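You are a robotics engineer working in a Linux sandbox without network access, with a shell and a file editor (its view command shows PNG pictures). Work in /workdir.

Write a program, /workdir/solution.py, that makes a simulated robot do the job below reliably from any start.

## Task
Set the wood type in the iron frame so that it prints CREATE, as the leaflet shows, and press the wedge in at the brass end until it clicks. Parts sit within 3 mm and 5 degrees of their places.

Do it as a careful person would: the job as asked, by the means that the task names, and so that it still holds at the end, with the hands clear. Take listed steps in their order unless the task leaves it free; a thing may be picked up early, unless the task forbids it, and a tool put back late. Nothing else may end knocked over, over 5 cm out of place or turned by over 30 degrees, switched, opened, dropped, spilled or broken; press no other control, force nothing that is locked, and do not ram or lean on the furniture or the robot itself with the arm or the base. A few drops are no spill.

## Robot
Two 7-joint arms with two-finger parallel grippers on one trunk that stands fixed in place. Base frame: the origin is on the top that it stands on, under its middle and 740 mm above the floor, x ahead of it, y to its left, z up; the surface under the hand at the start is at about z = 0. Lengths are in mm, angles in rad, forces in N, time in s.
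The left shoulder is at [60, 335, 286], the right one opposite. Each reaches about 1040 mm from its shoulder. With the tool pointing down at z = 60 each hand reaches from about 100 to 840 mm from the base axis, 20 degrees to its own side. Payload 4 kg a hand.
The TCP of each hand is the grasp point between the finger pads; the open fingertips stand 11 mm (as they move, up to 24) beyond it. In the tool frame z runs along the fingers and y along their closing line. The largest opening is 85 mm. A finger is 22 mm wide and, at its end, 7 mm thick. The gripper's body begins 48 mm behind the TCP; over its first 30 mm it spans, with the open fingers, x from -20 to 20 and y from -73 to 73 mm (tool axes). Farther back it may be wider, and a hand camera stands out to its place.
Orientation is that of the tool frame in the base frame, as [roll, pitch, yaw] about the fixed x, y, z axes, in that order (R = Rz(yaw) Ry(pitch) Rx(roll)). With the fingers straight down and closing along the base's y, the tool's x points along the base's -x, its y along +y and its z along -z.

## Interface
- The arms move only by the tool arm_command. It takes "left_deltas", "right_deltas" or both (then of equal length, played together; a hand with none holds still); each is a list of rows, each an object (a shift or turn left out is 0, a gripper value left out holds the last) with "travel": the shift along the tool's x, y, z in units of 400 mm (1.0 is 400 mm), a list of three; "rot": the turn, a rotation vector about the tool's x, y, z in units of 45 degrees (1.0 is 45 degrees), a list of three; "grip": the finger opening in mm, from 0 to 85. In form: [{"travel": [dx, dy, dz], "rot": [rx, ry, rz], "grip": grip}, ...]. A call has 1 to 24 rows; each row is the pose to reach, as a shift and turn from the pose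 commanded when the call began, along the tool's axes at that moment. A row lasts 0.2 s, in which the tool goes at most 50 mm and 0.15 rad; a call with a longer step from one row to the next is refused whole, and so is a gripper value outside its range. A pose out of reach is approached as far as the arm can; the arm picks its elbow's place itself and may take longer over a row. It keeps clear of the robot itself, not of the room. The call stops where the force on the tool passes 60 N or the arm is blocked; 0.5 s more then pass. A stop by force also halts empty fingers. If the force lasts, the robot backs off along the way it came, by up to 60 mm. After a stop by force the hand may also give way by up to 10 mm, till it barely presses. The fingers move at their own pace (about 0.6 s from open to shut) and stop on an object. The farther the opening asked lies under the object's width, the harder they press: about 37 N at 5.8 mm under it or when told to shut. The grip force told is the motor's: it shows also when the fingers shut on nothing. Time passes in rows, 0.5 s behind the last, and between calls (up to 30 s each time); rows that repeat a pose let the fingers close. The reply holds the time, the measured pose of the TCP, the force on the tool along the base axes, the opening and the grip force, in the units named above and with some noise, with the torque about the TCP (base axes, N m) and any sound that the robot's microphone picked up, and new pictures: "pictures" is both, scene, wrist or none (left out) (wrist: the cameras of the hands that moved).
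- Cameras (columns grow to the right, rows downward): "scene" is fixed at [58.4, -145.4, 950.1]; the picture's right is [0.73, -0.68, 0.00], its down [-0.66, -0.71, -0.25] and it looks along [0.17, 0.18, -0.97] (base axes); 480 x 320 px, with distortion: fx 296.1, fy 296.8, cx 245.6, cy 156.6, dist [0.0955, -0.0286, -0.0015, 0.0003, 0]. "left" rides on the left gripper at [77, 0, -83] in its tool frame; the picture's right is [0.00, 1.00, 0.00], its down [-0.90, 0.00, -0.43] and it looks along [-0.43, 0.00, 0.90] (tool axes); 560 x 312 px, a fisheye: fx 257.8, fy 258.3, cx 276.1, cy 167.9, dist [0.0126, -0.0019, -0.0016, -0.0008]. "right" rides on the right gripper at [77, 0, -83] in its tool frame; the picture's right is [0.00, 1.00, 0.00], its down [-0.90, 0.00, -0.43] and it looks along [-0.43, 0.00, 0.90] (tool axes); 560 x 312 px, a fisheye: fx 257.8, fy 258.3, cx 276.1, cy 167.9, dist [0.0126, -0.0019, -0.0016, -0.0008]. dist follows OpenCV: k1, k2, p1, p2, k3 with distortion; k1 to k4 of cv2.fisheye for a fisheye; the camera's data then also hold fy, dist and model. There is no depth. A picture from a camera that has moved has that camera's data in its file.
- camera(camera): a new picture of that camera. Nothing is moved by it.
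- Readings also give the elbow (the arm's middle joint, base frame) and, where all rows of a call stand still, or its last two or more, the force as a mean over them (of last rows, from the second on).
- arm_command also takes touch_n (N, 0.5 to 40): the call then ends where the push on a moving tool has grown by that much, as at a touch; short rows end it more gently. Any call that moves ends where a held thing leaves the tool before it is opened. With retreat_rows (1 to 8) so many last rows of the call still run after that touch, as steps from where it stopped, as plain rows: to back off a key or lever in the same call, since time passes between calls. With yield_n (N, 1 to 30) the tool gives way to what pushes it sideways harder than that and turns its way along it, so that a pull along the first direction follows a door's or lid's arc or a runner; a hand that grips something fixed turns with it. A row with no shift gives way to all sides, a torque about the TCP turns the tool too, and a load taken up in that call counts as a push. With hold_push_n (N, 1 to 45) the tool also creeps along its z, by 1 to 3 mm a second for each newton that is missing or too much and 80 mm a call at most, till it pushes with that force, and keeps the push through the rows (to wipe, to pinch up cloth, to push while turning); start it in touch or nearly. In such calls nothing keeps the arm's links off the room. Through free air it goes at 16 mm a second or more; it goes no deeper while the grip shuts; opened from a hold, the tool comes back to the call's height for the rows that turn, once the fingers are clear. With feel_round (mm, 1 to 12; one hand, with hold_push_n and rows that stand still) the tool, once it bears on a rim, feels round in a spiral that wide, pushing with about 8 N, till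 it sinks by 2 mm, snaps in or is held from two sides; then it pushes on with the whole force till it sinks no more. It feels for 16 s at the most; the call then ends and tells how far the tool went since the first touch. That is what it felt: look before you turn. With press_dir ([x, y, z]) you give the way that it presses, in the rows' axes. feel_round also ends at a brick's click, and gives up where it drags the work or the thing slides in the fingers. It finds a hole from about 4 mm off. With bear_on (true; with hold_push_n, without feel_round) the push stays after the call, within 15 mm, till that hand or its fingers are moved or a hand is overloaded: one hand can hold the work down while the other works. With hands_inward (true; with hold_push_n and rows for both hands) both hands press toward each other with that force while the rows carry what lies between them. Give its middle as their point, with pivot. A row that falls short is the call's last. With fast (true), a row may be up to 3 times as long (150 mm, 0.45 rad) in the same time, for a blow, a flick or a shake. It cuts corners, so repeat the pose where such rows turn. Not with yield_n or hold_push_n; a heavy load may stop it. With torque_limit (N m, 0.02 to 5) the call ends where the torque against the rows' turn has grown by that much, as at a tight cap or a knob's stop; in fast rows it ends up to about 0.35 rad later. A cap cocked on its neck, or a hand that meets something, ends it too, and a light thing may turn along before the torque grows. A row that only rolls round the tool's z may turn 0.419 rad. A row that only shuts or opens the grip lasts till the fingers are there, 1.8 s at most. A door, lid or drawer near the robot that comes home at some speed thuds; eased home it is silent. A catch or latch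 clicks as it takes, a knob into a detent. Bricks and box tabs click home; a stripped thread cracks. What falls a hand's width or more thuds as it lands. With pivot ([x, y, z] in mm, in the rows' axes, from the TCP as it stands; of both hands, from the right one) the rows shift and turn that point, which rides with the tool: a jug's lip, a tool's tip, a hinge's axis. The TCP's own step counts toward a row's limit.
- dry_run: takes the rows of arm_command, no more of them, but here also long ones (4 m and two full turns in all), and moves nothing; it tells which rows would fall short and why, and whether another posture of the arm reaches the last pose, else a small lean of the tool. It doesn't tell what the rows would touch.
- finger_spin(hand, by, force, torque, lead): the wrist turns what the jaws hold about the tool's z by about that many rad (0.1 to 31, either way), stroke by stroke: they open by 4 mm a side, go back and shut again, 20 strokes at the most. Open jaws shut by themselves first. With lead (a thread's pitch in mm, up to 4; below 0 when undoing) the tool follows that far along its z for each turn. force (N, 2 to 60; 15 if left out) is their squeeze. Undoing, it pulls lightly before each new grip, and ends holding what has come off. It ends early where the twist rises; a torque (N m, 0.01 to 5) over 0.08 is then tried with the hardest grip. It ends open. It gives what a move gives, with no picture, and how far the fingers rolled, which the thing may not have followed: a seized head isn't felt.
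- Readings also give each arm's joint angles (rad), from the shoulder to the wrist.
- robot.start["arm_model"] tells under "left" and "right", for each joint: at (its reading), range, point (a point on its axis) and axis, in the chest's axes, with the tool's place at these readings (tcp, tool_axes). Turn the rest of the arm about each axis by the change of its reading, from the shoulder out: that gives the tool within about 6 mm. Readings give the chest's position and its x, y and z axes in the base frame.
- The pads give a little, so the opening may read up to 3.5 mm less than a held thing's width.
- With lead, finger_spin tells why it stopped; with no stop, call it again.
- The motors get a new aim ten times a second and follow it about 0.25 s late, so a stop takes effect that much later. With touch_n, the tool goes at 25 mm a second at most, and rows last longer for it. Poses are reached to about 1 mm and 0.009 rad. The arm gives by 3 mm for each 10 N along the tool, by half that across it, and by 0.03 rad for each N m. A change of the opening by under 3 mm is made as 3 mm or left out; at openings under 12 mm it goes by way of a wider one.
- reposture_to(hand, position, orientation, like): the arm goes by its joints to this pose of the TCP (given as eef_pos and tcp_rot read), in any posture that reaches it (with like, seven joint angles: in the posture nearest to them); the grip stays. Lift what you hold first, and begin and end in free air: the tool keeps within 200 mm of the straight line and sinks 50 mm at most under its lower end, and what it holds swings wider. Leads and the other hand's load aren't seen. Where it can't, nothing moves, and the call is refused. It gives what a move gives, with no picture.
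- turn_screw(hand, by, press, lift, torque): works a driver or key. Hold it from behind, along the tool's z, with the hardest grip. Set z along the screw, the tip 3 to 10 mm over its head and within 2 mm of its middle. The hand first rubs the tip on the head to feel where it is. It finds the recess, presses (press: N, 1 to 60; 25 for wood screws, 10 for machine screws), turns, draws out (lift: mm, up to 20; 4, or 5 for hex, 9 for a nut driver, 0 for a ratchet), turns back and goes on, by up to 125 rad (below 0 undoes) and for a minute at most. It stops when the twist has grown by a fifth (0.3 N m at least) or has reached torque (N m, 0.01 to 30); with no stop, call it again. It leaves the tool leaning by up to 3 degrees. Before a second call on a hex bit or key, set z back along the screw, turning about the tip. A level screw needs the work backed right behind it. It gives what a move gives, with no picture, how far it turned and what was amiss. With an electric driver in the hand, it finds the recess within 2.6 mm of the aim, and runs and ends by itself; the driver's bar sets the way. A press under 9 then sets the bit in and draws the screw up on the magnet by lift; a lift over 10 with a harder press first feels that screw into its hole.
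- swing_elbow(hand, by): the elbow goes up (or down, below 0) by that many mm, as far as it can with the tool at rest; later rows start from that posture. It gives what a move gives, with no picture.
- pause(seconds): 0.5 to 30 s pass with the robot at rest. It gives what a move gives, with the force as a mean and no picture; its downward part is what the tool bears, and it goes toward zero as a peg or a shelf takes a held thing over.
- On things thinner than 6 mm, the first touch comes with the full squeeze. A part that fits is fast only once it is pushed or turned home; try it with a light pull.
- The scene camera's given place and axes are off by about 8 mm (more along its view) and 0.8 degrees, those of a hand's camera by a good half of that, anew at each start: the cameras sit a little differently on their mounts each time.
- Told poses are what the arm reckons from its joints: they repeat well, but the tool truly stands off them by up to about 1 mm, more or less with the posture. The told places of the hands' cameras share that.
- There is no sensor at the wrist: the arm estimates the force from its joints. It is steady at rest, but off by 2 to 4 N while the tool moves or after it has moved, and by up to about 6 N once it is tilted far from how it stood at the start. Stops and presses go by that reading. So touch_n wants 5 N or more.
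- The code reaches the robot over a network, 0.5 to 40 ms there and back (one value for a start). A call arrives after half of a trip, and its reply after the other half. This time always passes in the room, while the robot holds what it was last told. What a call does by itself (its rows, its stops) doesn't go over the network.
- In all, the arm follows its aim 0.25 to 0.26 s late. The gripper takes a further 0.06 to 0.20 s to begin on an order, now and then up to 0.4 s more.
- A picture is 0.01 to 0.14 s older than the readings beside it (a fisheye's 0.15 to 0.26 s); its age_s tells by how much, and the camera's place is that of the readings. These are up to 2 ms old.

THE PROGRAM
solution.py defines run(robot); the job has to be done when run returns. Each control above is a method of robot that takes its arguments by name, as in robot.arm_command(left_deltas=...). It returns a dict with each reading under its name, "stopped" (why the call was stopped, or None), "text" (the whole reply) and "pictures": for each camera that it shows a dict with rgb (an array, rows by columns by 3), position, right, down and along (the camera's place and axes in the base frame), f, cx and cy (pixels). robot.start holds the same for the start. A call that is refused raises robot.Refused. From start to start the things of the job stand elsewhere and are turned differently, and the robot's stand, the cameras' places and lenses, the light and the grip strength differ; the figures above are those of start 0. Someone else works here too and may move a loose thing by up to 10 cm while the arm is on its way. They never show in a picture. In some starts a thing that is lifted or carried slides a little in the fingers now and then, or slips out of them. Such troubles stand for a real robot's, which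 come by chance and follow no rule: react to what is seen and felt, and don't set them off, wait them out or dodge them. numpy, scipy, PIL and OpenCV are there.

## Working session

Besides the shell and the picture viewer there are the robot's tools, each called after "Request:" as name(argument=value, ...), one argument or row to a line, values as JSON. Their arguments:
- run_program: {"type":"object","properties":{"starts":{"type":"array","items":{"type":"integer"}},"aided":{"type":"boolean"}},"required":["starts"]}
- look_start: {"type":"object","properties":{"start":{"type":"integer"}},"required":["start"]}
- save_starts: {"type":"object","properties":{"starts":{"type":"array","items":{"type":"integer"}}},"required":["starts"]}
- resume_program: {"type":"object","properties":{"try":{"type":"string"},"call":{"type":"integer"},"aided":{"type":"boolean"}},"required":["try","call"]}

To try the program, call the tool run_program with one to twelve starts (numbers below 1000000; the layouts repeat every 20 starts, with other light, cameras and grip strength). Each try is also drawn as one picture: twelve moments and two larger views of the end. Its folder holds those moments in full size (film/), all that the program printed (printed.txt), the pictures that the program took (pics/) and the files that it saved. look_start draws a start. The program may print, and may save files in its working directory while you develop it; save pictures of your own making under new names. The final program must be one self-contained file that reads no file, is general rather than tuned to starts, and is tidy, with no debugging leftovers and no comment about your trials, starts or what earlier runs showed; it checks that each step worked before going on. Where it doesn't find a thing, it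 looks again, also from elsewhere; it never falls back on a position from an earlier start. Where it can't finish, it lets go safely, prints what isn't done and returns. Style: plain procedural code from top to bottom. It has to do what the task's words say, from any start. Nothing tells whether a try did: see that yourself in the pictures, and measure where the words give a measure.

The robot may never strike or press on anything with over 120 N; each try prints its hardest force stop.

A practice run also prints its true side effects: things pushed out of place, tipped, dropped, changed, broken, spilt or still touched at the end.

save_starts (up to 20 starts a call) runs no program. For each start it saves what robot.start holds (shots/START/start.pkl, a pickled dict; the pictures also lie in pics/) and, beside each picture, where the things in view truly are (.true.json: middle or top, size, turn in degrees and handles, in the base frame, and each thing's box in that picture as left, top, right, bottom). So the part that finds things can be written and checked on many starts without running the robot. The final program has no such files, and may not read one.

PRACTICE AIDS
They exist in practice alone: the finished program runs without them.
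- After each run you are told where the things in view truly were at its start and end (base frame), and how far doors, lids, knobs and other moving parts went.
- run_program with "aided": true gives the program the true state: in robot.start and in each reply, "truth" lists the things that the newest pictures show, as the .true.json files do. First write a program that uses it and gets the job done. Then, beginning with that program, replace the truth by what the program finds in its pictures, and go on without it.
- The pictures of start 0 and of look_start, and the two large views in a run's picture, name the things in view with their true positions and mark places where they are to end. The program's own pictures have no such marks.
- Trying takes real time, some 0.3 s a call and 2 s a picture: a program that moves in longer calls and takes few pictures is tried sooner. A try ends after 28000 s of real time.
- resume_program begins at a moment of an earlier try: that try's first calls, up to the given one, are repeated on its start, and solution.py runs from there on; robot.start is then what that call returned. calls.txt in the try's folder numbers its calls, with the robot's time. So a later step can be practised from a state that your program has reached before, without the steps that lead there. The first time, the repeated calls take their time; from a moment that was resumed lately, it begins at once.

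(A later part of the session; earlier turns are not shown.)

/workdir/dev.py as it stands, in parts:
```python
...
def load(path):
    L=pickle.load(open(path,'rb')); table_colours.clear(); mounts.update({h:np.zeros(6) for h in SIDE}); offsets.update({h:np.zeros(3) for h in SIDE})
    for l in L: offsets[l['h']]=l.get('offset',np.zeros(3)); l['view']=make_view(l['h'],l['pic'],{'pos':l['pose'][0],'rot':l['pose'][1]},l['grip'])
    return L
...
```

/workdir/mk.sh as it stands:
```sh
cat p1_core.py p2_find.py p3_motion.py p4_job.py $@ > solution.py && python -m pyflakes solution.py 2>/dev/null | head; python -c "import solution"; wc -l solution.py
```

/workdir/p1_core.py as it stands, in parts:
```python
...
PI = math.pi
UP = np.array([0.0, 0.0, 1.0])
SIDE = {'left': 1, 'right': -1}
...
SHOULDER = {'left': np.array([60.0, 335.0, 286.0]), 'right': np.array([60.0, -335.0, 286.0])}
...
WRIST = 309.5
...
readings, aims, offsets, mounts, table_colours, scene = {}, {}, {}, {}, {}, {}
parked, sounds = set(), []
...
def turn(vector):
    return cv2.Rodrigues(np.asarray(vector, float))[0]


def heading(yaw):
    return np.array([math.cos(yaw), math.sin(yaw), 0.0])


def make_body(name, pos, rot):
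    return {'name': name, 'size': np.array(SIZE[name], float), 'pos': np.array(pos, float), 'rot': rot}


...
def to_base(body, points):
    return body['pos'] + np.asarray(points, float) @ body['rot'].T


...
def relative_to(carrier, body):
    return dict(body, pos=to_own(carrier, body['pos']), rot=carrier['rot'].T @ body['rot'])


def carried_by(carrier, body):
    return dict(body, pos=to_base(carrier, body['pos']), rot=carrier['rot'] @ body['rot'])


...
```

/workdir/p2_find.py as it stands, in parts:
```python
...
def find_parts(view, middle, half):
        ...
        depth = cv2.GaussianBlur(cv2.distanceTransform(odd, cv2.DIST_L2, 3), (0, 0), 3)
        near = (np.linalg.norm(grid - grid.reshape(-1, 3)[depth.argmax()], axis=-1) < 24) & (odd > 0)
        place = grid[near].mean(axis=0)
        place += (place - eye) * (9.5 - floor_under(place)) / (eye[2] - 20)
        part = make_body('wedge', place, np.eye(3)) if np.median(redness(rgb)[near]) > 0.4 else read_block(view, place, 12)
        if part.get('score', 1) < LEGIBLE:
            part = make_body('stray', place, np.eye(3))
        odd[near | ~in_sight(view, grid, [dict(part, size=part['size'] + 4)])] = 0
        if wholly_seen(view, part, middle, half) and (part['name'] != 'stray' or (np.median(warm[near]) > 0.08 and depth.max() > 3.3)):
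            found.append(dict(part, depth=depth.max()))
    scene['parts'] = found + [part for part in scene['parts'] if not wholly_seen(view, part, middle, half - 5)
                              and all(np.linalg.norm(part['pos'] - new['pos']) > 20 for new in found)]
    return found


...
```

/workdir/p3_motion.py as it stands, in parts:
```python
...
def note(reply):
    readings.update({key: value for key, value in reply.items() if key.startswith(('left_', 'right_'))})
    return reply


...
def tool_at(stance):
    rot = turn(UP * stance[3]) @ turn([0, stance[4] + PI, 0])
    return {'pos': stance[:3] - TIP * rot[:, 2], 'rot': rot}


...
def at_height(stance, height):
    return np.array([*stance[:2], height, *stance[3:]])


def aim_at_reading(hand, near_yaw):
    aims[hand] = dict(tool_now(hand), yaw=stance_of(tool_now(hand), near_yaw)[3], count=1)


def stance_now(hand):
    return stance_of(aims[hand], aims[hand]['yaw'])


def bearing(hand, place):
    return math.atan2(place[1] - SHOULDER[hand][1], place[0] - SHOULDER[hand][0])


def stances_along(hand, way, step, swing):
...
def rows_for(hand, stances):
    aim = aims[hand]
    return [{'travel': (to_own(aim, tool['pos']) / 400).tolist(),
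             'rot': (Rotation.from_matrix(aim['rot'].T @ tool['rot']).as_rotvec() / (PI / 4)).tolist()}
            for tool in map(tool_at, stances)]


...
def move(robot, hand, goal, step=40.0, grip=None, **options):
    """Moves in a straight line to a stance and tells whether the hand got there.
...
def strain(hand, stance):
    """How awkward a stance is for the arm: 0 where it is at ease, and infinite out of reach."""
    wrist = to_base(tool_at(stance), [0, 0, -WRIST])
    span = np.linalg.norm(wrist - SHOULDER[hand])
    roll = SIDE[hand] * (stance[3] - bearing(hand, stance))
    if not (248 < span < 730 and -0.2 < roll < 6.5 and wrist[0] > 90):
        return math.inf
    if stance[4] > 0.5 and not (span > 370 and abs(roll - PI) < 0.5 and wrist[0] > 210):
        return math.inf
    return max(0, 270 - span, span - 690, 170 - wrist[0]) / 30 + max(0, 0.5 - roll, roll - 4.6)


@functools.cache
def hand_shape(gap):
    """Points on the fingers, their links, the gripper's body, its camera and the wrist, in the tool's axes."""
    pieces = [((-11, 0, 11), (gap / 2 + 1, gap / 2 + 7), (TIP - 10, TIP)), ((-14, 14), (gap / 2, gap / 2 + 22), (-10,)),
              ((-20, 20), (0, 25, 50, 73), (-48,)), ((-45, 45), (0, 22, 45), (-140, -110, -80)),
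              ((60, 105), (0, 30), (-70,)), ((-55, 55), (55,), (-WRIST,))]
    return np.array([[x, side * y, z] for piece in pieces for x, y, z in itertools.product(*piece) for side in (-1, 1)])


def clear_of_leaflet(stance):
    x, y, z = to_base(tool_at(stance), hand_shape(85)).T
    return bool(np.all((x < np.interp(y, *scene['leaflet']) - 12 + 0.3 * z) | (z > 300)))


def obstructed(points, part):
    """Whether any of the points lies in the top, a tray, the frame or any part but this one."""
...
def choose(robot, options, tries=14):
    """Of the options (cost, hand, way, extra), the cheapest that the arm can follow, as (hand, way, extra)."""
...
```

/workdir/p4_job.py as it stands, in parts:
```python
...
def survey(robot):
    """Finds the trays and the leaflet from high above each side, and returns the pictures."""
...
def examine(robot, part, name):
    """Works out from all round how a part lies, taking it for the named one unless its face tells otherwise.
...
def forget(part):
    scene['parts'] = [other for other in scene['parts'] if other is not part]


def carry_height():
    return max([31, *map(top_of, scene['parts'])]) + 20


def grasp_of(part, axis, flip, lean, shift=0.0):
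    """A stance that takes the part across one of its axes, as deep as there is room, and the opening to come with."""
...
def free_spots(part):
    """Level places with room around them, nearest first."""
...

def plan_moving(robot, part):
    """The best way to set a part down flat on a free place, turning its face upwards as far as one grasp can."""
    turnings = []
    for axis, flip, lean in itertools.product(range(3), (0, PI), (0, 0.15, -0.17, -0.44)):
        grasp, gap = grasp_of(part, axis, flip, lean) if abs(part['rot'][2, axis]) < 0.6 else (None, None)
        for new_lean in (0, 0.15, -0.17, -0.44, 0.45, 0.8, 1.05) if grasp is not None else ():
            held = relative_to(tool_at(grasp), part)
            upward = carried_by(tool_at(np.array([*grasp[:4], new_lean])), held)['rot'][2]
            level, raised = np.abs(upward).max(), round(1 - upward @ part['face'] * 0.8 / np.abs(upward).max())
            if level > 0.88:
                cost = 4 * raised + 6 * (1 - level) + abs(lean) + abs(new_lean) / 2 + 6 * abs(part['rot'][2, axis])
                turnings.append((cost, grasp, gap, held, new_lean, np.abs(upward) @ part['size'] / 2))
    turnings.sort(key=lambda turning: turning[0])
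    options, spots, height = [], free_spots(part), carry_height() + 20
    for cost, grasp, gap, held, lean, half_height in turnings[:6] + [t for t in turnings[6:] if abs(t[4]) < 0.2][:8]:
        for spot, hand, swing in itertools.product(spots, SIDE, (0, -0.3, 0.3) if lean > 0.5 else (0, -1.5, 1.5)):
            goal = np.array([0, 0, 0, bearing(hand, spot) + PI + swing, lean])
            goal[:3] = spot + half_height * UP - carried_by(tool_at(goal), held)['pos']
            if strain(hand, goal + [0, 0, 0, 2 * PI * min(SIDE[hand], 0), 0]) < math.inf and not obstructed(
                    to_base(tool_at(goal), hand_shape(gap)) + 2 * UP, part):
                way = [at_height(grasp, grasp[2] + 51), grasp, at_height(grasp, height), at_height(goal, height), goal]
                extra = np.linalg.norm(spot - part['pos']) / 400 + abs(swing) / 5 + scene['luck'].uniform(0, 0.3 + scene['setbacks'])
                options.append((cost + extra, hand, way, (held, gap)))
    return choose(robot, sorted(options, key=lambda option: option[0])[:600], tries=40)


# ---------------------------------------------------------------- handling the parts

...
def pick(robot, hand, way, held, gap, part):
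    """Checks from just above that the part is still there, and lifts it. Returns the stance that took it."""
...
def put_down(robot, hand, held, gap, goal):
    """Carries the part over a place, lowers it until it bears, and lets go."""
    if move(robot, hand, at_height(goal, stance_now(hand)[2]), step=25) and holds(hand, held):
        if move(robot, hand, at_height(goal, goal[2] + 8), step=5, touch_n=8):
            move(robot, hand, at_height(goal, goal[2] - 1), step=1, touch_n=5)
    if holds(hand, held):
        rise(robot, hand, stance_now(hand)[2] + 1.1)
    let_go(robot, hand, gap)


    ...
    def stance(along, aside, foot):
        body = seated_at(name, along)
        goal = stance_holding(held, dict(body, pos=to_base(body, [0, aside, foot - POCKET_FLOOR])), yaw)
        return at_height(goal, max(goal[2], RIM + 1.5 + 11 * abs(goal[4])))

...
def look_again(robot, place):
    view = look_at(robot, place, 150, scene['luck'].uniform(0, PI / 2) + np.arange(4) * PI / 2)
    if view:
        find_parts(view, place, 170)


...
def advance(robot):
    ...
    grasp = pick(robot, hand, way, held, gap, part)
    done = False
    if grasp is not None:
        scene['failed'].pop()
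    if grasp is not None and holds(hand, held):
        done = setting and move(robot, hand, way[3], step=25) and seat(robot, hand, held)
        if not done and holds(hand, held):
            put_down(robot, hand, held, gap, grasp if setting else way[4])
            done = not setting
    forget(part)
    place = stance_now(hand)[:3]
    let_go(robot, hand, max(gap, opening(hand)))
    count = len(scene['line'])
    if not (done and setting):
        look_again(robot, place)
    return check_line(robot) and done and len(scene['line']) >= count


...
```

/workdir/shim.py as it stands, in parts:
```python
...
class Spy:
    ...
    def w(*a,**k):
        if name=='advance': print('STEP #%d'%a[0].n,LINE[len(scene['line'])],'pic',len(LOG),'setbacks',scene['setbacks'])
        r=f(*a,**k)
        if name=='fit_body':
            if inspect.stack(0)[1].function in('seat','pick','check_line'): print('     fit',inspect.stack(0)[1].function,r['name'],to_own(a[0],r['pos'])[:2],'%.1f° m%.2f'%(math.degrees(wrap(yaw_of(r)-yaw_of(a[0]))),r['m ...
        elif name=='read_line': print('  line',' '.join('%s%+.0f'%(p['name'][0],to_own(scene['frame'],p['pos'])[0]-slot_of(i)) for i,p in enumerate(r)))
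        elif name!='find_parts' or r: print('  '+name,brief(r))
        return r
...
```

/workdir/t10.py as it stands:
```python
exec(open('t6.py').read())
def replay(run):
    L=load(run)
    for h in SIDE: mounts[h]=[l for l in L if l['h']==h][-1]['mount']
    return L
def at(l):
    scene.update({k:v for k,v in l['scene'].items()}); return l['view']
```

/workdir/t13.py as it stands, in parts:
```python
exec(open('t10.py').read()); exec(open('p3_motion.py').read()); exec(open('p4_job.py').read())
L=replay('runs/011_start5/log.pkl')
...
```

View /workdir/tmp/a.png

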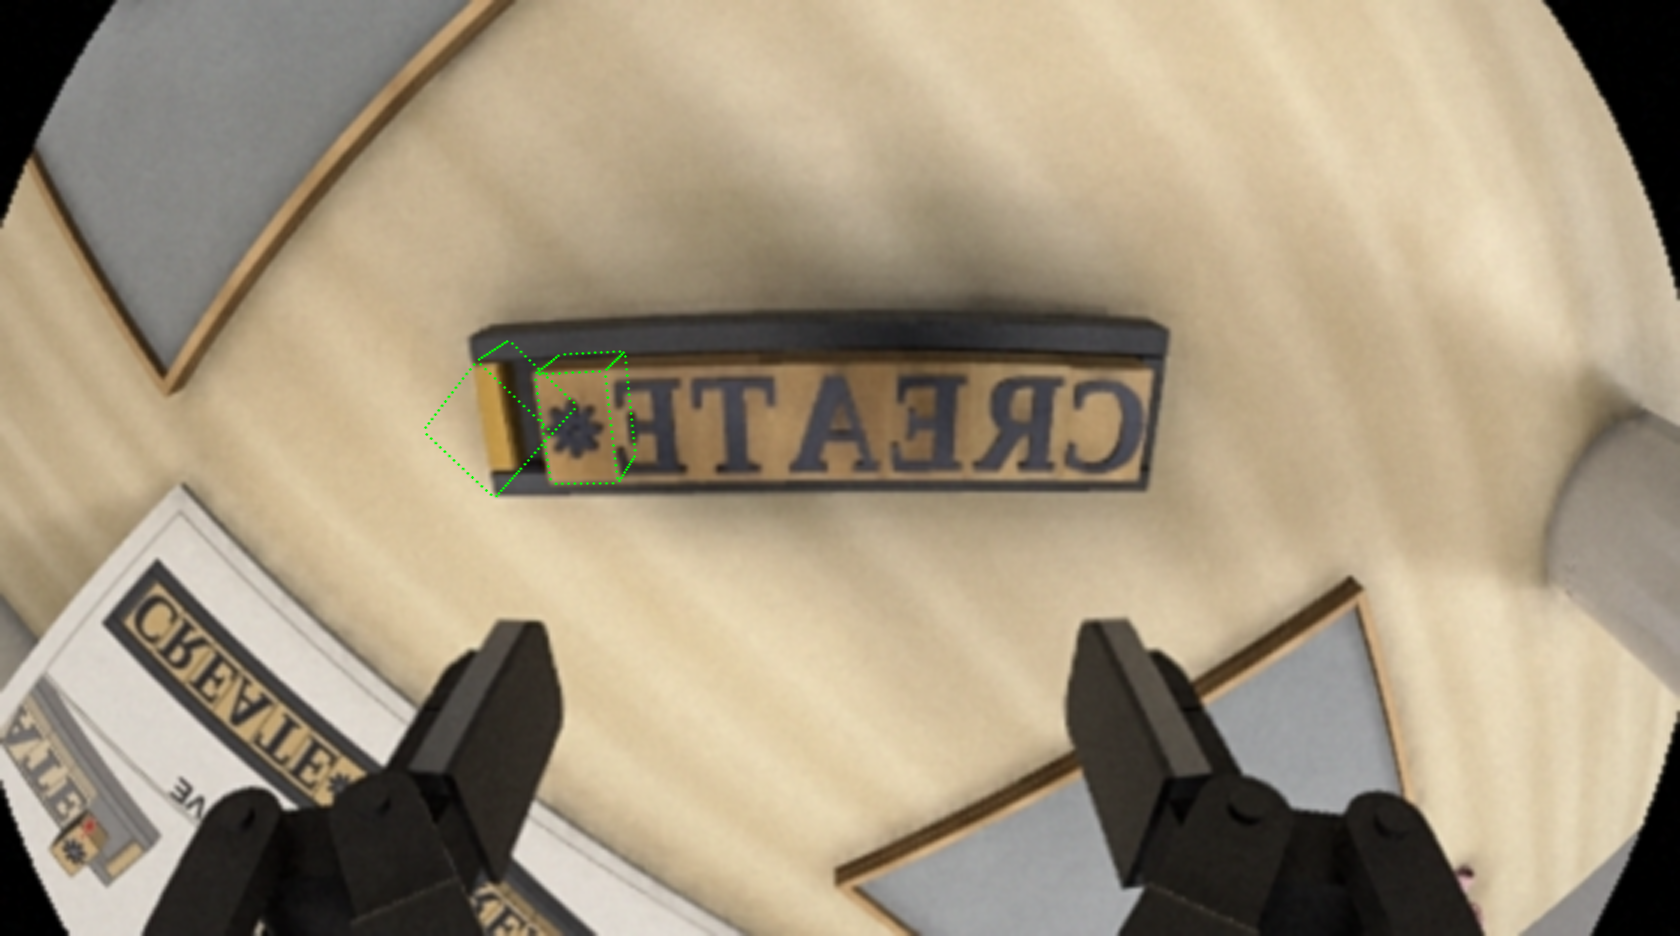

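```bash
cd /workdir && sed -i "s/depth.max() > 3.3/depth.max() > 4.5/; s/found.append(dict(part, depth=depth.max()))/found.append(part)/" p2_find.py && cat > t14.py <<'E'
exec(open('t10.py').read()); exec(open('p3_motion.py').read()); exec(open('p4_job.py').read())
L=replay('runs/011_start0/log.pkl')
class R:
    Refused=Exception
    def dry_run(s,**k): return {}
park=lambda *a:True
lift_elbow=lambda *a:None
for i,(pos,yaw) in zip((27,35),(((334.6,254.8,22.2),12),((269.4,110.2,16.4),134))):
    l=L[i]; at(l); scene.update(luck=np.random.default_rng(0),setbacks=0)
    for h in SIDE: aims[h]=dict(tool_at(np.array([350,450*SIDE[h],410,bearing(h,[350,450*SIDE[h]])+SIDE[h]*PI/2,0])),yaw=bearing(h,[350,450*SIDE[h]])+SIDE[h]*PI/2)
    part=dict(make_body('R',pos,turn(UP*math.radians(yaw))@turn([PI/2,0,0])),face=UP,match=.8)
    scene['parts']=[p for p in scene['parts'] if np.linalg.norm(p['pos']-pos)>20]+[part]
    print(part['rot'][2],[ (p['name'],p['pos']) for p in scene['parts']])
    for axis, flip, lean in itertools.product(range(3), (0, PI), (0, 0.15, -0.17, -0.44)):
        grasp, gap = grasp_of(part, axis, flip, lean) if abs(part['rot'][2, axis]) < 0.6 else (None, None)
        if grasp is None: continue
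        for new_lean in (0.8,1.05):
            held = relative_to(tool_at(grasp), part)
            upward = carried_by(tool_at(np.array([*grasp[:4], new_lean])), held)['rot'][2]
            if np.abs(upward).max()>.88: print(axis,flip,lean,new_lean,grasp,gap,upward,[[round(strain(h,grasp+[0,0,0,k*2*PI,0]),1) for k in (-1,0,1)] for h in SIDE])
    print(free_spots(part))
    t=time.time(); print(plan_moving(R(),part),time.time()-t)
E
python t14.py
```

```text
[0. 1. 0.] [('N', array([ 214.14, -296.46,   16.5 ])), ('E', array([ 220.12, -226.85,   16.5 ])), ('T', array([ 300.72, -161.52,   16.5 ])), ('wedge', array([ 299.22, -235.06,   16.5 ])), ('K', array([233.71, 365.12,  16.5 ])), ('A', array([239.43, 223.43,  16.5 ])), ('flower', array([314.3 , 302.93,  16.5 ])), ('E', array([232.79, 295.37,  16.5 ])), ('R', array([334.6, 254.8,  22.2]))]
0 0 -0.17 1.05 [334.69 254.39  19.74  -1.36  -0.17] 42.0 [-0.    0.34 -0.94] [[inf, inf, np.float64(0.6)], [inf, np.float64(0.3), inf]]
0 0 -0.44 0.8 [334.82 253.76  19.94  -1.36  -0.44] 42.0 [-0.    0.32 -0.95] [[inf, inf, np.float64(1.1)], [inf, inf, inf]]
0 0 -0.44 1.05 [334.82 253.76  19.94  -1.36  -0.44] 42.0 [-0.    0.08 -1.  ] [[inf, inf, np.float64(1.1)], [inf, inf, inf]]
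0 3.141592653589793 -0.17 1.05 [334.51 255.21  19.74   1.78  -0.17] 42.0 [-0.    0.34  0.94] [[inf, 0.0, inf], [np.float64(1.0), inf, inf]]
0 3.141592653589793 -0.44 0.8 [334.38 255.84  19.94   1.78  -0.44] 42.0 [0.   0.32 0.95] [[inf, 0.0, inf], [np.float64(1.0), inf, inf]]
0 3.141592653589793 -0.44 1.05 [334.38 255.84  19.94   1.78  -0.44] 42.0 [0.   0.08 1.  ] [[inf, 0.0, inf], [np.float64(1.0), inf, inf]]
2 0 -0.17 1.05 [334.19 254.71  19.74  -2.93  -0.17] 37.0 [0.94 0.34 0.  ] [[inf, inf, 0.0], [inf, 0.0, inf]]
2 0 -0.44 0.8 [333.56 254.58  19.94  -2.93  -0.44] 37.0 [0.95 0.32 0.  ] [[inf, inf, 0.0], [inf, inf, inf]]
2 0 -0.44 1.05 [333.56 254.58  19.94  -2.93  -0.44] 37.0 [1.   0.08 0.  ] [[inf, inf, 0.0], [inf, inf, inf]]
2 3.141592653589793 -0.17 1.05 [335.01 254.89  19.74   0.21  -0.17] 37.0 [-0.94  0.34 -0.  ] [[inf, inf, inf], [inf, 0.0, inf]]
2 3.141592653589793 -0.44 0.8 [335.64 255.02  19.94   0.21  -0.44] 37.0 [-0.95  0.32 -0.  ] [[inf, inf, inf], [inf, 0.0, inf]]
2 3.141592653589793 -0.44 1.05 [335.64 255.02  19.94   0.21  -0.44] 37.0 [-1.    0.08 -0.  ] [[inf, inf, inf], [inf, 0.0, inf]]
[array([330., 110.,   0.]), array([390., 110.,   0.]), array([270., 110.,   0.]), array([210., 110.,   0.]), array([330.,  50.,   0.]), array([390.,  50.,   0.]), array([390., -10.,   0.])]
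('right', [array([334.6 , 254.8 ,  70.7 ,  -1.36,   0.  ]), array([334.6 , 254.8 ,  19.7 ,  -1.36,   0.  ]), array([334.6 , 254.8 ,  78.2 ,  -1.36,   0.  ]), array([330.  , 110.  ,  78.2 ,  -2.12,   0.  ]), array([330.  , 110.  ,  13.5 ,  -2.12,   0.  ])], ({'name': 'R', 'size': array([26., 32., 21.]), 'pos': array([ 0. ,  0. , 20.8]), 'rot': array([[-0., -0., -1.],
       [ 1.,  0., -0.],
       [ 0., -1.,  0.]]), 'face': array([0., 0., 1.]), 'match': 0.8}, np.float64(42.0))) 0.6370365619659424
[0. 1. 0.] [('A', array([239.73, 223.78,  16.5 ])), ('N', array([ 214.14, -296.46,   16.5 ])), ('E', array([ 220.12, -226.85,   16.5 ])), ('T', array([ 300.72, -161.52,   16.5 ])), ('wedge', array([ 299.22, -235.06,   16.5 ])), ('K', array([233.71, 365.12,  16.5 ])), ('flower', array([314.3 , 302.93,  16.5 ])), ('E', array([232.79, 295.37,  16.5 ])), ('R', array([269.4, 110.2,  16.4]))]
0 0 -0.17 1.05 [269.7  110.49  13.94   0.77  -0.17] 42.0 [-0.    0.34 -0.94] [[inf, 0.0, inf], [inf, np.float64(0.1), inf]]
0 0 -0.44 0.8 [270.17 110.94  14.14   0.77  -0.44] 42.0 [-0.    0.32 -0.95] [[inf, np.float64(0.1), inf], [inf, np.float64(0.2), inf]]
0 0 -0.44 1.05 [270.17 110.94  14.14   0.77  -0.44] 42.0 [-0.    0.08 -1.  ] [[inf, np.float64(0.1), inf], [inf, np.float64(0.2), inf]]
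0 3.141592653589793 -0.17 1.05 [269.1  109.91  13.94   3.91  -0.17] 42.0 [0.   0.34 0.94] [[inf, np.float64(0.1), inf], [0.0, inf, inf]]
0 3.141592653589793 -0.44 0.8 [268.63 109.46  14.14   3.91  -0.44] 42.0 [-0.    0.32  0.95] [[inf, np.float64(0.1), inf], [0.0, inf, inf]]
0 3.141592653589793 -0.44 1.05 [268.63 109.46  14.14   3.91  -0.44] 42.0 [-0.    0.08  1.  ] [[inf, np.float64(0.1), inf], [0.0, inf, inf]]
2 0 -0.17 1.05 [269.69 109.9   13.94  -0.8   -0.17] 37.0 [ 0.94  0.34 -0.  ] [[inf, np.float64(0.9), np.float64(2.1)], [inf, 0.0, inf]]
2 0 -0.44 0.8 [270.14 109.43  14.14  -0.8   -0.44] 37.0 [ 0.95  0.32 -0.  ] [[inf, inf, inf], [inf, 0.0, inf]]
2 0 -0.44 1.05 [270.14 109.43  14.14  -0.8   -0.44] 37.0 [ 1.    0.08 -0.  ] [[inf, inf, inf], [inf, 0.0, inf]]
2 3.141592653589793 -0.17 1.05 [269.11 110.5   13.94   2.34  -0.17] 37.0 [-0.94  0.34  0.  ] [[inf, 0.0, inf], [np.float64(0.5), inf, inf]]
2 3.141592653589793 -0.44 0.8 [268.66 110.97  14.14   2.34  -0.44] 37.0 [-0.95  0.32  0.  ] [[inf, 0.0, inf], [np.float64(0.5), inf, inf]]
2 3.141592653589793 -0.44 1.05 [268.66 110.97  14.14   2.34  -0.44] 37.0 [-1.    0.08 -0.  ] [[inf, 0.0, inf], [np.float64(0.5), inf, inf]]
[array([270., 110.,   0.]), array([310.,  70.,   0.]), array([210., 110.,   0.]), array([350., 110.,   0.]), array([370.,  50.,   0.]), array([410., 110.,   0.]), array([390., -10.,   0.])]
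('right', [array([269.4 , 110.2 ,  64.9 ,   0.77,   0.  ]), array([269.4 , 110.2 ,  13.9 ,   0.77,   0.  ]), array([269.4 , 110.2 ,  72.4 ,   0.77,   0.  ]), array([270.  , 110.  ,  72.4 ,  -2.01,   0.  ]), array([270.  , 110.  ,  13.5 ,  -2.01,   0.  ])], ({'name': 'R', 'size': array([26., 32., 21.]), 'pos': array([ 0. ,  0. , 20.8]), 'rot': array([[-0., -0., -1.],
       [ 1.,  0., -0.],
       [ 0., -1.,  0.]]), 'face': array([0., 0., 1.]), 'match': 0.8}, np.float64(42.0))) 0.6740663051605225
```

```bash
cd /workdir && cat >> t14.py <<'E'
grasp,gap=grasp_of(part,0,PI,-.44); held=relative_to(tool_at(grasp),part)
print(scene['leaflet'][1][::15],scene['leaflet'][0][::15])
for spot in free_spots(part):
  for hand in SIDE:
    for lean in (.8,1.05):
            upward = carried_by(tool_at(np.array([*grasp[:4], lean])), held)['rot'][2]; half_height=np.abs(upward) @ part['size'] / 2
            goal = np.array([0, 0, 0, bearing(hand, spot) + PI , lean])
            goal[:3] = spot + half_height * UP - carried_by(tool_at(goal), held)['pos']
            P=to_base(tool_at(goal), hand_shape(gap)) + 2 * UP; w=to_base(tool_at(goal),[0,0,-WRIST])
            print(spot,hand,lean,goal,strain(hand, goal + [0, 0, 0, 2 * PI * min(SIDE[hand], 0), 0]),obstructed(P,part),P[:,2].min().round(1),clear_of_leaflet(goal),w,np.linalg.norm(w-SHOULDER[hand]).round())
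E
python t14.py | tail -32
```

```text
('right', [array([269.4 , 110.2 ,  64.9 ,   0.77,   0.  ]), array([269.4 , 110.2 ,  13.9 ,   0.77,   0.  ]), array([269.4 , 110.2 ,  72.4 ,   0.77,   0.  ]), array([270.  , 110.  ,  72.4 ,  -2.01,   0.  ]), array([270.  , 110.  ,  13.5 ,  -2.01,   0.  ])], ({'name': 'R', 'size': array([26., 32., 21.]), 'pos': array([ 0. ,  0. , 20.8]), 'rot': array([[-0., -0., -1.],
       [ 1.,  0., -0.],
       [ 0., -1.,  0.]]), 'face': array([0., 0., 1.]), 'match': 0.8}, np.float64(42.0))) 0.5954279899597168
[750. 750. 698. 594. 482. 442. 442. 442. 450. 454. 458. 462. 470. 474. 678. 678. 678. 678. 678. 750. 750.] [-600. -540. -480. -420. -360. -300. -240. -180. -120.  -60.    0.   60.  120.  180.  240.  300.  360.  420.  480.  540.  600.]
[270. 110.   0.] left 0.8 [271.22 108.69  13.39   2.32   0.8 ] inf False 7.5 True [108.33 283.22 245.25] 82.0
[270. 110.   0.] left 1.05 [271.48 108.41  10.51   2.32   1.05] inf True 3.0 True [ 74.51 319.45 176.1 ] 112.0
[270. 110.   0.] right 0.8 [270.77 111.62  13.39   4.27   0.8 ] inf False 7.5 True [ 168.88 -104.28  245.25] 258.0
[270. 110.   0.] right 1.05 [270.93 111.96  10.51   4.27   1.05] inf False 3.0 True [ 147.72 -149.11  176.1 ] 233.0
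[310.  70.   0.] left 0.8 [311.23  68.7   13.39   2.33   0.8 ] inf False 7.5 True [147.41 242.35 245.25] 134.0
[310.  70.   0.] left 1.05 [311.49  68.42  10.51   2.33   1.05] inf False 3.0 True [113.39 278.41 176.1 ] 135.0
[310.  70.   0.] right 0.8 [310.94  71.53  13.39   4.16   0.8 ] inf False 7.5 True [ 185.54 -131.62  245.25] 242.0
[310.  70.   0.] right 1.05 [311.14  71.85  10.51   4.16   1.05] inf False 3.0 True [ 159.51 -173.8   176.1 ] 219.0
[210. 110.   0.] left 0.8 [210.99 108.51  13.39   2.16   0.8 ] inf False 7.5 True [ 78.57 307.15 245.25] 53.0
[210. 110.   0.] left 1.05 [211.2  108.2   10.51   2.16   1.05] inf False 3.0 True [ 51.07 348.39 176.1 ] 111.0
[210. 110.   0.] right 0.8 [210.57 111.7   13.39   4.39   0.8 ] inf False 7.5 True [ 134.32 -114.53  245.25] 236.0
[210. 110.   0.] right 1.05 [210.69 112.05  10.51   4.39   1.05] inf False 3.0 True [ 118.48 -161.5   176.1 ] 214.0
[350. 110.   0.] left 0.8 [351.42 108.9   13.39   2.48   0.8 ] inf False 7.5 True [162.8  255.25 245.25] 136.0
[350. 110.   0.] left 1.05 [351.71 108.67  10.51   2.48   1.05] inf False 3.0 True [123.63 285.63 176.1 ] 136.0
[350. 110.   0.] right 0.8 [350.98 111.5   13.39   4.13   0.8 ] inf False 7.5 True [220.63 -88.51 245.25] 297.0
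[350. 110.   0.] right 1.05 [351.18 111.82  10.51   4.13   1.05] inf False 3.0 True [ 193.57 -130.04  176.1 ] 268.0
[370.  50.   0.] left 0.8 [371.32  48.79  13.39   2.4    0.8 ] inf False 7.5 True [195.57 210.36 245.25] 189.0
[370.  50.   0.] left 1.05 [371.6   48.53  10.51   2.4    1.05] inf False 3.0 True [159.08 243.91 176.1 ] 174.0
[370.  50.   0.] right 0.8 [371.12  51.4   13.39   4.03   0.8 ] inf False 7.5 True [ 221.4  -134.55  245.25] 261.0
[370.  50.   0.] right 1.05 [371.36  51.69  10.51   4.03   1.05] inf True 3.0 True [ 190.31 -173.16  176.1 ] 235.0
[410. 110.   0.] left 0.8 [411.51 109.03  13.39   2.57   0.8 ] inf False 7.5 True [210.69 238.13 245.25] 184.0
[410. 110.   0.] left 1.05 [411.82 108.83  10.51   2.57   1.05] inf False 3.0 True [168.99 264.93 176.1 ] 170.0
[410. 110.   0.] right 0.8 [411.11 111.41  13.39   4.05   0.8 ] inf False 7.5 True [263.52 -76.24 245.25] 332.0
[410. 110.   0.] right 1.05 [411.34 111.7   10.51   4.05   1.05] inf False 3.0 True [ 232.88 -115.2   176.1 ] 300.0
[390. -10.   0.] left 0.8 [391.24 -11.3   13.39   2.33   0.8 ] inf False 7.5 True [226.22 161.22 245.25] 244.0
[390. -10.   0.] left 1.05 [391.5  -11.57  10.51   2.33   1.05] inf False 3.0 True [191.96 197.04 176.1 ] 220.0
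[390. -10.   0.] right 0.8 [391.28  -8.74  13.39   3.92   0.8 ] inf False 7.5 True [ 221.18 -176.26  245.25] 230.0
[390. -10.   0.] right 1.05 [391.55  -8.48  10.51   3.92   1.05] inf False 3.0 True [ 185.87 -211.04  176.1 ] 208.0
```

```bash
cd /workdir && cat > lean_test.py <<'E'

def run(robot):
    np.set_printoptions(precision=2,suppress=True,linewidth=200)
    note(robot.start); parked.clear()
    scene.update(frame=None, line=[], parts=[], failed=[], setbacks=0, luck=np.random.default_rng(0))
    for hand in SIDE:
        offsets[hand], mounts[hand] = np.zeros(3), np.zeros(6)
        aim_at_reading(hand, 0)
    survey(robot)
    print(robot.start['arm_model']['left'])
    park(robot,'right'); h='left'; out=[]
    for k,spot in enumerate([(330,300),(330,100),(250,100),(250,-50),(330,-50),(330,-200),(230,-200),(230,-300),(330,-300)]):
        rolls=[0,.6,1.2,1.8,2.4,3.1,3.8,4.4,5,5.7,6.28]
        for roll in rolls[::-1] if k%2 else rolls:
            s=np.array([*spot,55,bearing(h,spot)+roll,0.])
            ok0=move(robot,h,s); lift_elbow(robot,h)
            if not ok0: out.append((spot,roll,0,False,readings[h+'_elbow'],readings[h+'_joint angles'],None)); continue
            for lean in (-.5,.62):
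                g=s+[0,0,0,0,lean]; w=to_base(tool_at(g),[0,0,-WRIST])
                if not clear_of_leaflet(g) or np.linalg.norm(w-SHOULDER[h])<235: continue
                dry=robot.dry_run(left_deltas=rows_for(h,stances_along(h,[g],70,.3))).get('left hand would fall short')
                if dry: out.append((spot,roll,lean,dry,None,None,None)); continue
                ok=move(robot,h,g); e,J=readings[h+'_elbow'],readings[h+'_joint angles']
                ok2=move(robot,h,s); out.append((spot,roll,lean,ok and ok2,e,J,readings[h+'_elbow'])); lift_elbow(robot,h)
    import pickle; pickle.dump(out,open('lean.pkl','wb')); print('.'*1450)
E
sh mk.sh lean_test.py
```

```text
1186 solution.py
```

Request:
run_program(
  starts=[0],
  aided=true,
)

```text
start 0: the program ran to its end; ended at 672 s after 604 calls; force stops 0; side effects: none; picture: runs/012_start0/film.png
truly, at the start (base frame, mm): iron type frame middle [239.0, -23.0, 9.0], turned -20.0 degrees; letter c block middle [223.0, -156.0, 17.0], turned -87.0 degrees; letter r block middle [320.0, 230.0, 17.0], turned -96.0 degrees; letter e block middle [233.0, 295.0, 17.0], turned 4.0 degrees; letter a block middle [240.0, 223.0, 17.0], turned -82.0 degrees; letter t block middle [301.0, -163.0, 17.0], turned 79.0 degrees; letter e block middle [221.0, -228.0, 17.0], turned -105.0 degrees; flower block middle [315.0, 302.0, 17.0], turned -71.0 degrees; red wedge middle [299.0, -235.0, 16.0], turned -85.0 degrees; word stamp leaflet middle [549.0, -75.0, 133.0], turned -95.0 degrees; wedge tray middle [279.0, -229.0, 6.0], turned -93.0 degrees; letter n block middle [215.0, -298.0, 17.0], turned -84.0 degrees; letter tray middle [295.0, 299.0, 6.0], turned -86.0 degrees; letter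 k block middle [234.0, 365.0, 17.0], turned -93.0 degrees
truly, at the end (base frame, mm): iron type frame middle [239.0, -23.0, 9.0], turned -20.0 degrees; letter c block middle [223.0, -156.0, 17.0], turned -87.0 degrees; letter r block middle [320.0, 230.0, 17.0], turned -96.0 degrees; letter e block middle [233.0, 295.0, 17.0], turned 4.0 degrees; letter a block middle [240.0, 223.0, 17.0], turned -82.0 degrees; letter t block middle [301.0, -163.0, 17.0], turned 79.0 degrees; letter e block middle [221.0, -228.0, 17.0], turned -105.0 degrees; flower block middle [315.0, 302.0, 17.0], turned -71.0 degrees; red wedge middle [299.0, -235.0, 16.0], turned -85.0 degrees; wedge tray middle [279.0, -229.0, 6.0], turned -93.0 degrees; letter n block middle [215.0, -298.0, 17.0], turned -84.0 degrees; word stamp leaflet middle [549.0, -75.0, 133.0], turned -95.0 degrees
{'at': [-0.08779, 0.29985, -0.6819, 1.53327, 0.19129, 1.37584, 2.53335], 'range': [[-3.05433, 3.05433], [-2.19911, 2.19911], [-3.05433, 3.05433], [0.03491, 2.53073], [-3.05433, 3.05433], [-2.04204, 2.04204], [-3.05433, 3.05433]], 'point': [[60.0, 330.0, -128.3], [59.5, 335.4, 0.0], [120.9, 347.2, 201.0], [179.4, 347.3, 403.2], [343.7, 225.1, 364.1], [428.8, 165.5, 343.6], [428.8, 165.3, 176.2]], 'axis': [[0.0, 0.0, -1.0], [-0.0878, 0.9961, 0.0], [0.2943, 0.0259, 0.9554], [0.5317, 0.8262, -0.1862], [0.8046, -0.5614, -0.1933], [0.5723, 0.8201, 0.0004], [0.0005, 0.0001, -1.0]], 'slides': [False, False, False, False, False, False, False], 'tcp': [428.9, 165.3, 34.1], 'tool_axes': [[-1.0, 0.001, -0.0005], [0.001, 1.0, 0.0001], [0.0005, 0.0001, -1.0]]}
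..........................................................................................................................................................................................................................................................................................................................................................................................................................................................................................................................................................................................................................................................................................................................................................................................................................................................................................................................................................................................................................................................................................................................................................................................................................................................................................................................................................................................................................................................................................................
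```

```bash
cd /workdir && cat > t15.py <<'E'
exec(open('t10.py').read()); exec(open('p3_motion.py').read())
O=pickle.load(open('runs/012_start0/lean.pkl','rb'))
h='left'
for lean in (-.5,.62):
  print('lean',lean,'  cells: elbow aside/z')
  for spot in dict.fromkeys(o[0] for o in O):
    s='%12s d%3d '%(spot,np.linalg.norm(np.array(spot)-SHOULDER[h][:2]))
    for roll in [0,.6,1.2,1.8,2.4,3.1,3.8,4.4,5,5.7,6.28]:
        o=[o for o in O if o[0]==spot and o[1]==roll and o[2] in (lean,0)]
        if not o: s+='     -    '; continue
        o=o[0]
        if o[2]==0: s+='   NO0    '; continue
        if isinstance(o[3],str): s+='   dry    '; continue
        g=np.array([*spot,55,bearing(h,spot)+roll,lean]); w=to_base(tool_at(g),[0,0,-WRIST])
        s+=' %4d/%3d%s'%((np.array(o[4])-SHOULDER[h])@heading(bearing(h,w)+PI/2),o[4][2],' ' if o[3] else '!')
    print(s)
for o in O:
    if isinstance(o[3],str): print(o[:3],o[3][:110])
print('max elbow y',max(o[4][1] for o in O if o[4] is not None))
E
python t15.py
```

```text
lean -0.5   cells: elbow aside/z
  (330, 300) d272      -         -      -93/642   -62/633   -69/614   -82/601   -57/615   -16/636    14/653      -         -    
  (330, 100) d357      -      245/543   -31/641    15/617     8/592    76/567    77/577    74/603    89/624   152/620      -    
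  (250, 100) d302      -         -      -98/637   -77/623   -83/603   -94/587   -78/602   -59/623    10/649      -         -    
  (250, -50) d429   -45/651  -115/627   -88/612    29/591    26/556    44/535    66/543    64/579    66/612   128/621    65/648 
  (330, -50) d470   -35/645   -97/623   -62/605   -59/566   -63/524   -35/508   -43/524   -36/563    13/607   102/621    56/642 
 (330, -200) d599    20/611   -18/598   -17/556   -17/487    14/385    dry         -         -       42/544    47/593   -15/611 
 (230, -200) d561     6/625   -58/607   -56/569    dry      -41/444    -8/400   -19/442    61/499    66/559    67/604     9/625 
 (230, -300) d657    68/580     4/572    dry       dry       dry       dry       dry       25/387    49/503    43/569   -48/585 
 (330, -300) d690    74/561    32/551    22/493    -1/327    dry       dry       dry         -      -14/477   -30/555  -102/552 
lean 0.62   cells: elbow aside/z
  (330, 300) d272    94/573    92/580    95/599   116/611      -         -         -     -183/578  -177/561  -143/558  -100/570 
  (330, 100) d357      -         -         -      179/562   174/587      -      255/509   -99/609   -78/583   -74/549      -    
  (250, 100) d302    93/560    74/575    78/597    98/614      -         -         -     -190/570  -131/582  -126/556  -102/558 
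  (250, -50) d429    68/493    66/510    60/551   178/540   171/581   302/414  -174/582   -95/593   -79/556   -70/510   -60/497 
  (330, -50) d470    49/462      -         -       83/576   152/583    69/631  -144/593  -135/562  -111/520   -75/475   -40/462 
 (330, -200) d599    dry         -         -         -      155/537   -14/610   -97/573   -63/531   -46/444    dry       dry    
 (230, -200) d561    dry       21/359    46/469    59/543   103/580    75/611  -104/585   -51/554    dry      -14/362    dry    
 (230, -300) d657    dry       dry       dry      124/437   144/514     6/591   -60/561    dry       dry       dry       dry    
 (330, -300) d690    dry       dry         -         -       52/538    11/576  -122/518    dry       dry       dry       dry    
((330, -200), 6.28, 0.62) row 3 (row 3: joint 6, 7 at its end (1 is at the shoulder); short by 6.0 mm and 0.192 rad; no clear posture re
((330, -200), 5.7, 0.62) row 3 (row 3: joint 6 at its end (1 is at the shoulder); short by 3.0 mm and 0.122 rad; no clear posture reach
((330, -200), 3.1, -0.5) row 2 (row 2: the arm is stretched; short by 2.0 mm and 0.087 rad; no clear posture reaches the last pose from
((330, -200), 0, 0.62) row 3 (row 3: joint 7 at its end (1 is at the shoulder); short by 5.0 mm and 0.209 rad; no clear posture reach
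((230, -200), 0, 0.62) row 3 (row 3: joint 6, 7 at its end (1 is at the shoulder); short by 3.0 mm and 0.087 rad; no clear posture re
((230, -200), 1.8, -0.5) row 2 (row 2: the arm would meet the other arm; short by 3.0 mm and 0.14 rad; no clear posture reaches the las
((230, -200), 5, 0.62) row 2, 3 (row 2: the arm would meet the other arm; short by 1.0 mm and 0.052 rad; no clear posture reaches the
((230, -200), 6.28, 0.62) row 3 (row 3: joint 6, 7 at its end (1 is at the shoulder); short by 2.0 mm and 0.087 rad; no clear posture re
((230, -300), 6.28, 0.62) row 2, 3 (row 2: joint 7 at its end (1 is at the shoulder); short by 5.0 mm and 0.192 rad; no clear posture re
((230, -300), 5.7, 0.62) row 2, 3 (row 2: joint 4 at its end (1 is at the shoulder); short by 5.0 mm and 0.122 rad; no clear posture re
((230, -300), 5, 0.62) row 2, 3 (row 2: the arm would meet the other arm; short by 2.0 mm and 0.087 rad; no clear posture reaches the
((230, -300), 4.4, 0.62) row 2, 3 (row 2: the arm would meet the other arm; short by 3.0 mm and 0.14 rad; no clear posture reaches the 
((230, -300), 3.8, -0.5) row 2 (row 2: joint 4 at its end (1 is at the shoulder); short by 6.0 mm and 0.209 rad; no clear posture reach
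((230, -300), 3.1, -0.5) row 2 (row 2: joint 4 at its end (1 is at the shoulder); short by 7.0 mm and 0.262 rad; no clear posture reach
((230, -300), 2.4, -0.5) row 2 (row 2: joint 4 at its end (1 is at the shoulder); short by 5.0 mm and 0.192 rad; no clear posture reach
((230, -300), 1.8, -0.5) row 2 (row 2: the arm would meet the robot's body; short by 7.0 mm and 0.279 rad; no clear posture reaches the
((230, -300), 1.2, -0.5) row 2 (row 2: the arm would meet the robot's body; short by 7.0 mm and 0.279 rad; no clear posture reaches the
((230, -300), 1.2, 0.62) row 3 (row 3: joint 4 at its end (1 is at the shoulder); short by 2.0 mm and 0.052 rad; no clear posture reach
((230, -300), 0.6, 0.62) row 2, 3 (row 2: joint 4 at its end (1 is at the shoulder); short by 5.0 mm and 0.122 rad; no clear posture re
((230, -300), 0, 0.62) row 2, 3 (row 2: joint 7 at its end (1 is at the shoulder); short by 5.0 mm and 0.192 rad; no clear posture re
((330, -300), 0, 0.62) row 1, 2, 3 (row 1: joint 7 at its end (1 is at the shoulder); short by 2.0 mm and 0.087 rad; no clear posture
((330, -300), 0.6, 0.62) row 2, 3 (row 2: joint 4 at its end (1 is at the shoulder); short by 7.0 mm and 0.244 rad; no clear posture re
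((330, -300), 2.4, -0.5) row 1, 2 (row 1: joint 4 at its end (1 is at the shoulder); short by 3.0 mm and 0.07 rad; no clear posture rea
((330, -300), 3.1, -0.5) row 1, 2 (row 1: joint 4 at its end (1 is at the shoulder); short by 3.0 mm and 0.122 rad; no clear posture re
((330, -300), 3.8, -0.5) row 1, 2 (row 1: joint 4 at its end (1 is at the shoulder); short by 3.0 mm and 0.087 rad; no clear posture re
((330, -300), 4.4, 0.62) row 3 (row 3: the arm would meet the other arm; short by 2.0 mm and 0.087 rad; no clear posture reaches the la
((330, -300), 5, 0.62) row 3 (row 3: joint 4 at its end (1 is at the shoulder); short by 5.0 mm and 0.209 rad; no clear posture reach
((330, -300), 5.7, 0.62) row 2, 3 (row 2: joint 4 at its end (1 is at the shoulder); short by 7.0 mm and 0.244 rad; no clear posture re
((330, -300), 6.28, 0.62) row 1, 2, 3 (row 1: joint 7 at its end (1 is at the shoulder); short by 2.0 mm and 0.087 rad; no clear posture
max elbow y 559.0
```

```bash
cd /workdir && cat >> t15.py <<'E'
print()
for o in O:
    if o[4] is not None and o[2]:
        g=np.array([*o[0],55,bearing(h,o[0])+o[1],o[2]]); w=to_base(tool_at(g),[0,0,-WRIST])
        if o[4][1]>420 or o[6][1]>430: print(o[:3],'span %d'%np.linalg.norm(w-SHOULDER[h]),w.round(),o[4],o[6],np.array(o[5]))
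E
python t15.py | sed -n '/max elbow/,$p'
```

```text
max elbow y 559.0

((330, 300), 0.6, 0.62) span 447 [502. 388. 326.] [331.1, 460.0, 580.0] [215.3, 357.0, 675.9] [-0.43  0.8  -0.45  1.84  0.06  1.12  2.64]
((330, 300), 1.2, 0.62) span 388 [423. 470. 326.] [271.0, 515.1, 599.1] [212.8, 337.9, 678.1] [-0.7   0.74 -0.47  2.04 -0.16  0.87  2.48]
((330, 300), 1.8, 0.62) span 298 [311. 492. 326.] [196.9, 559.0, 611.8] [209.9, 315.2, 679.1] [-1.01  0.69 -0.59  2.33 -0.43  0.5   2.37]
((330, 300), 5, -0.5) span 280 [305. 458. 347.] [235.0, 438.9, 653.0] [206.0, 252.1, 672.0] [-0.53  0.51 -0.06  2.4  -0.89  0.58 -0.42]
((330, 100), 2.4, 0.62) span 255 [308. 292. 326.] [319.9, 467.0, 587.0] [228.0, 226.0, 658.2] [-0.46  0.79 -0.87  2.47  0.12 -0.1   1.16]
((330, 100), 1.8, 0.62) span 368 [420. 271. 326.] [346.9, 465.9, 562.0] [244.0, 243.0, 654.3] [-0.42  0.87 -0.86  2.11  0.03  0.52  1.76]
```

```bash
cd /workdir && python - <<'E'
import re
s=open('p3_motion.py').read()
s=s.replace("""    if stance[4] > 0.5 and not (span > 370 and abs(roll - PI) < 0.5 and wrist[0] > 210):
        return math.inf
""","""    if abs(stance[4]) > 0.3 and not (span > 300 and wrist[0] > 160 and SIDE[hand] * wrist[1] < 380):
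        return math.inf
""")
s=s.replace("""@functools.cache
def hand_shape""","""def least_strain(hand, stance):
    return min(strain(hand, stance + [0, 0, 0, 2 * PI * turns, 0]) for turns in (-2, -1, 0, 1, 2))


@functools.cache
def hand_shape""")
s=s.replace("((60, 105), (0, 30), (-70,))","((65, 85, 105), (0, 15, 30), (-70,))")
open('p3_motion.py','w').write(s)
s=open('p4_job.py').read()
a=s.index('def plan_moving'); b=s.index('# ---------------------------------------------------------------- handling the parts')
s=s[:a]+'''def turnings_of(part):
    """The grasps of a part, each with a lean to let go at; best are those that leave its face most nearly upwards.

    Set down on an edge, a part falls onto the side that its middle lies over.
    """
    turnings, leans = [], (0, 0.15, -0.17, 0.35, -0.35, 0.7, -0.55)
    for axis, flip, lean in itertools.product(range(3), (0, PI), leans):
        grasp, gap = grasp_of(part, axis, flip, lean) if abs(part['rot'][2, axis]) < 0.6 else (None, None)
        for hand, new_lean in itertools.product(SIDE, leans if grasp is not None else ()):
            held = relative_to(tool_at(grasp), part)
            upward = carried_by(tool_at(np.array([*grasp[:4], new_lean])), held)['rot'][2]
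            shares = np.abs(upward) / part['size']
            _, second, top = shares.argsort()
            quarter_turns = 1 - np.sign(upward[top]) * part['face'][top]
            cost = 4 * quarter_turns + 4 * shares[second] / shares[top] + (abs(lean) + abs(new_lean)) / 2 + 6 * abs(part['rot'][2, axis])
            if shares[second] < 0.6 * shares[top] and least_strain(hand, grasp) < math.inf:
                turnings.append((cost, hand, grasp, gap, held, new_lean, np.abs(upward) @ part['size'] / 2))
    return sorted(turnings, key=lambda turning: turning[0])


def plan_moving(robot, part):
    """The best way to set a part down flat on a free place, turning its face upwards as far as one grasp can."""
    turnings, spots, height, options = turnings_of(part), free_spots(part), carry_height() + 20, []
    for cost, hand, grasp, gap, held, lean, half_height in turnings[:10] + [t for t in turnings[10:] if abs(t[5]) < 0.2][:8]:
        goals = []
        for spot, swing in itertools.product(spots, (0, -0.6, 0.6, -1.3, 1.3, -2.2, 2.2)):
            goal = np.array([0, 0, 0, bearing(hand, spot) + PI + swing, lean])
            goal[:3] = spot + half_height * UP - carried_by(tool_at(goal), held)['pos']
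            goals.append((np.linalg.norm(spot - part['pos']) / 400 + abs(swing + (lean < 0) * PI) % PI / 5 + least_strain(hand, goal)
                          + scene['luck'].uniform(0, 0.3 + scene['setbacks'] / 2), goal))
        goals = (entry for entry in sorted(goals, key=lambda entry: entry[0]) if entry[0] < math.inf and clear_of_leaflet(entry[1])
                 and not obstructed(to_base(tool_at(entry[1]), hand_shape(gap)) + UP, part))
        for extra, goal in itertools.islice(goals, 3):
            way = [at_height(grasp, grasp[2] + 51), grasp, at_height(grasp, height), at_height(goal, height), goal]
            options.append((cost + extra, hand, way, (held, gap)))
    return choose(robot, options, tries=50)


'''+s[b:]
s=s.replace("abs(swing + (lean < 0) * PI) % PI / 5","abs(swing) / 5 * np.sign(lean)")
s=s.replace("""        if move(robot, hand, at_height(goal, goal[2] + 8), step=5, touch_n=8):
            move(robot, hand, at_height(goal, goal[2] - 1), step=1, touch_n=5)
""","""        if move(robot, hand, at_height(goal, goal[2] + 8), step=4, touch_n=13):
            move(robot, hand, at_height(goal, goal[2] - 1), step=1, touch_n=6)
""")
s=s.replace("""            done = not setting
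""","""            done = not setting and abs(way[4][4] - grasp[4]) > 0.5
""")
open('p4_job.py','w').write(s)
E
cat > topple.py <<'E'

# practice harness: topple some parts first with the program's own moves
TOPPLE={0:[('C',2),('wedge',2)],1:[('R',1),('wedge',1)],2:[('A',2)],3:[('E',2),('flower',1)]}
_advance=advance
def advance(robot):
    if not scene.get('toppled'):
        scene['toppled']=True
        k=int(robot.start['left_eef_pos'][0]*10)%4
        for name,n in TOPPLE[0]:
            part=[p for p in scene['parts'] if p['name']==name][0]
            for i in range(n):
                found=min(scene['parts'],key=lambda p:np.linalg.norm(p['pos']-part['pos']))
                part=examine(robot,found,name); forget(found)
                if name=='wedge' and i==1: part['face']=was*np.sign(part['rot'][:,2]@wasw)*0+UP*-np.sign(part['rot'][:,2]@wasw)
                else: part['face']=-part['face']
                scene['parts'].append(part)
                hand,way,(held,gap)=plan_moving(robot,part)
                grasp=pick(robot,hand,way,held,gap,part)
                put_down(robot,hand,held,gap,way[4]); forget(part)
                was=UP; wasw=carried_by(tool_at(way[4]),held)['rot']@(-part['face'])
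                part=dict(part,pos=stance_now(hand)[:3]*[1,1,0]); look_again(robot,part['pos'])
                print('TRUTH',[(t['name'],t['centre'],t['tilt']) for t in TRUTH[0] or [] if t.get('tilt',0)>10])
        print('TOPPLED at call',robot.n)
    return _advance(robot)
E
sh mk.sh shim.py topple.py
```

```text
1257 solution.py
```

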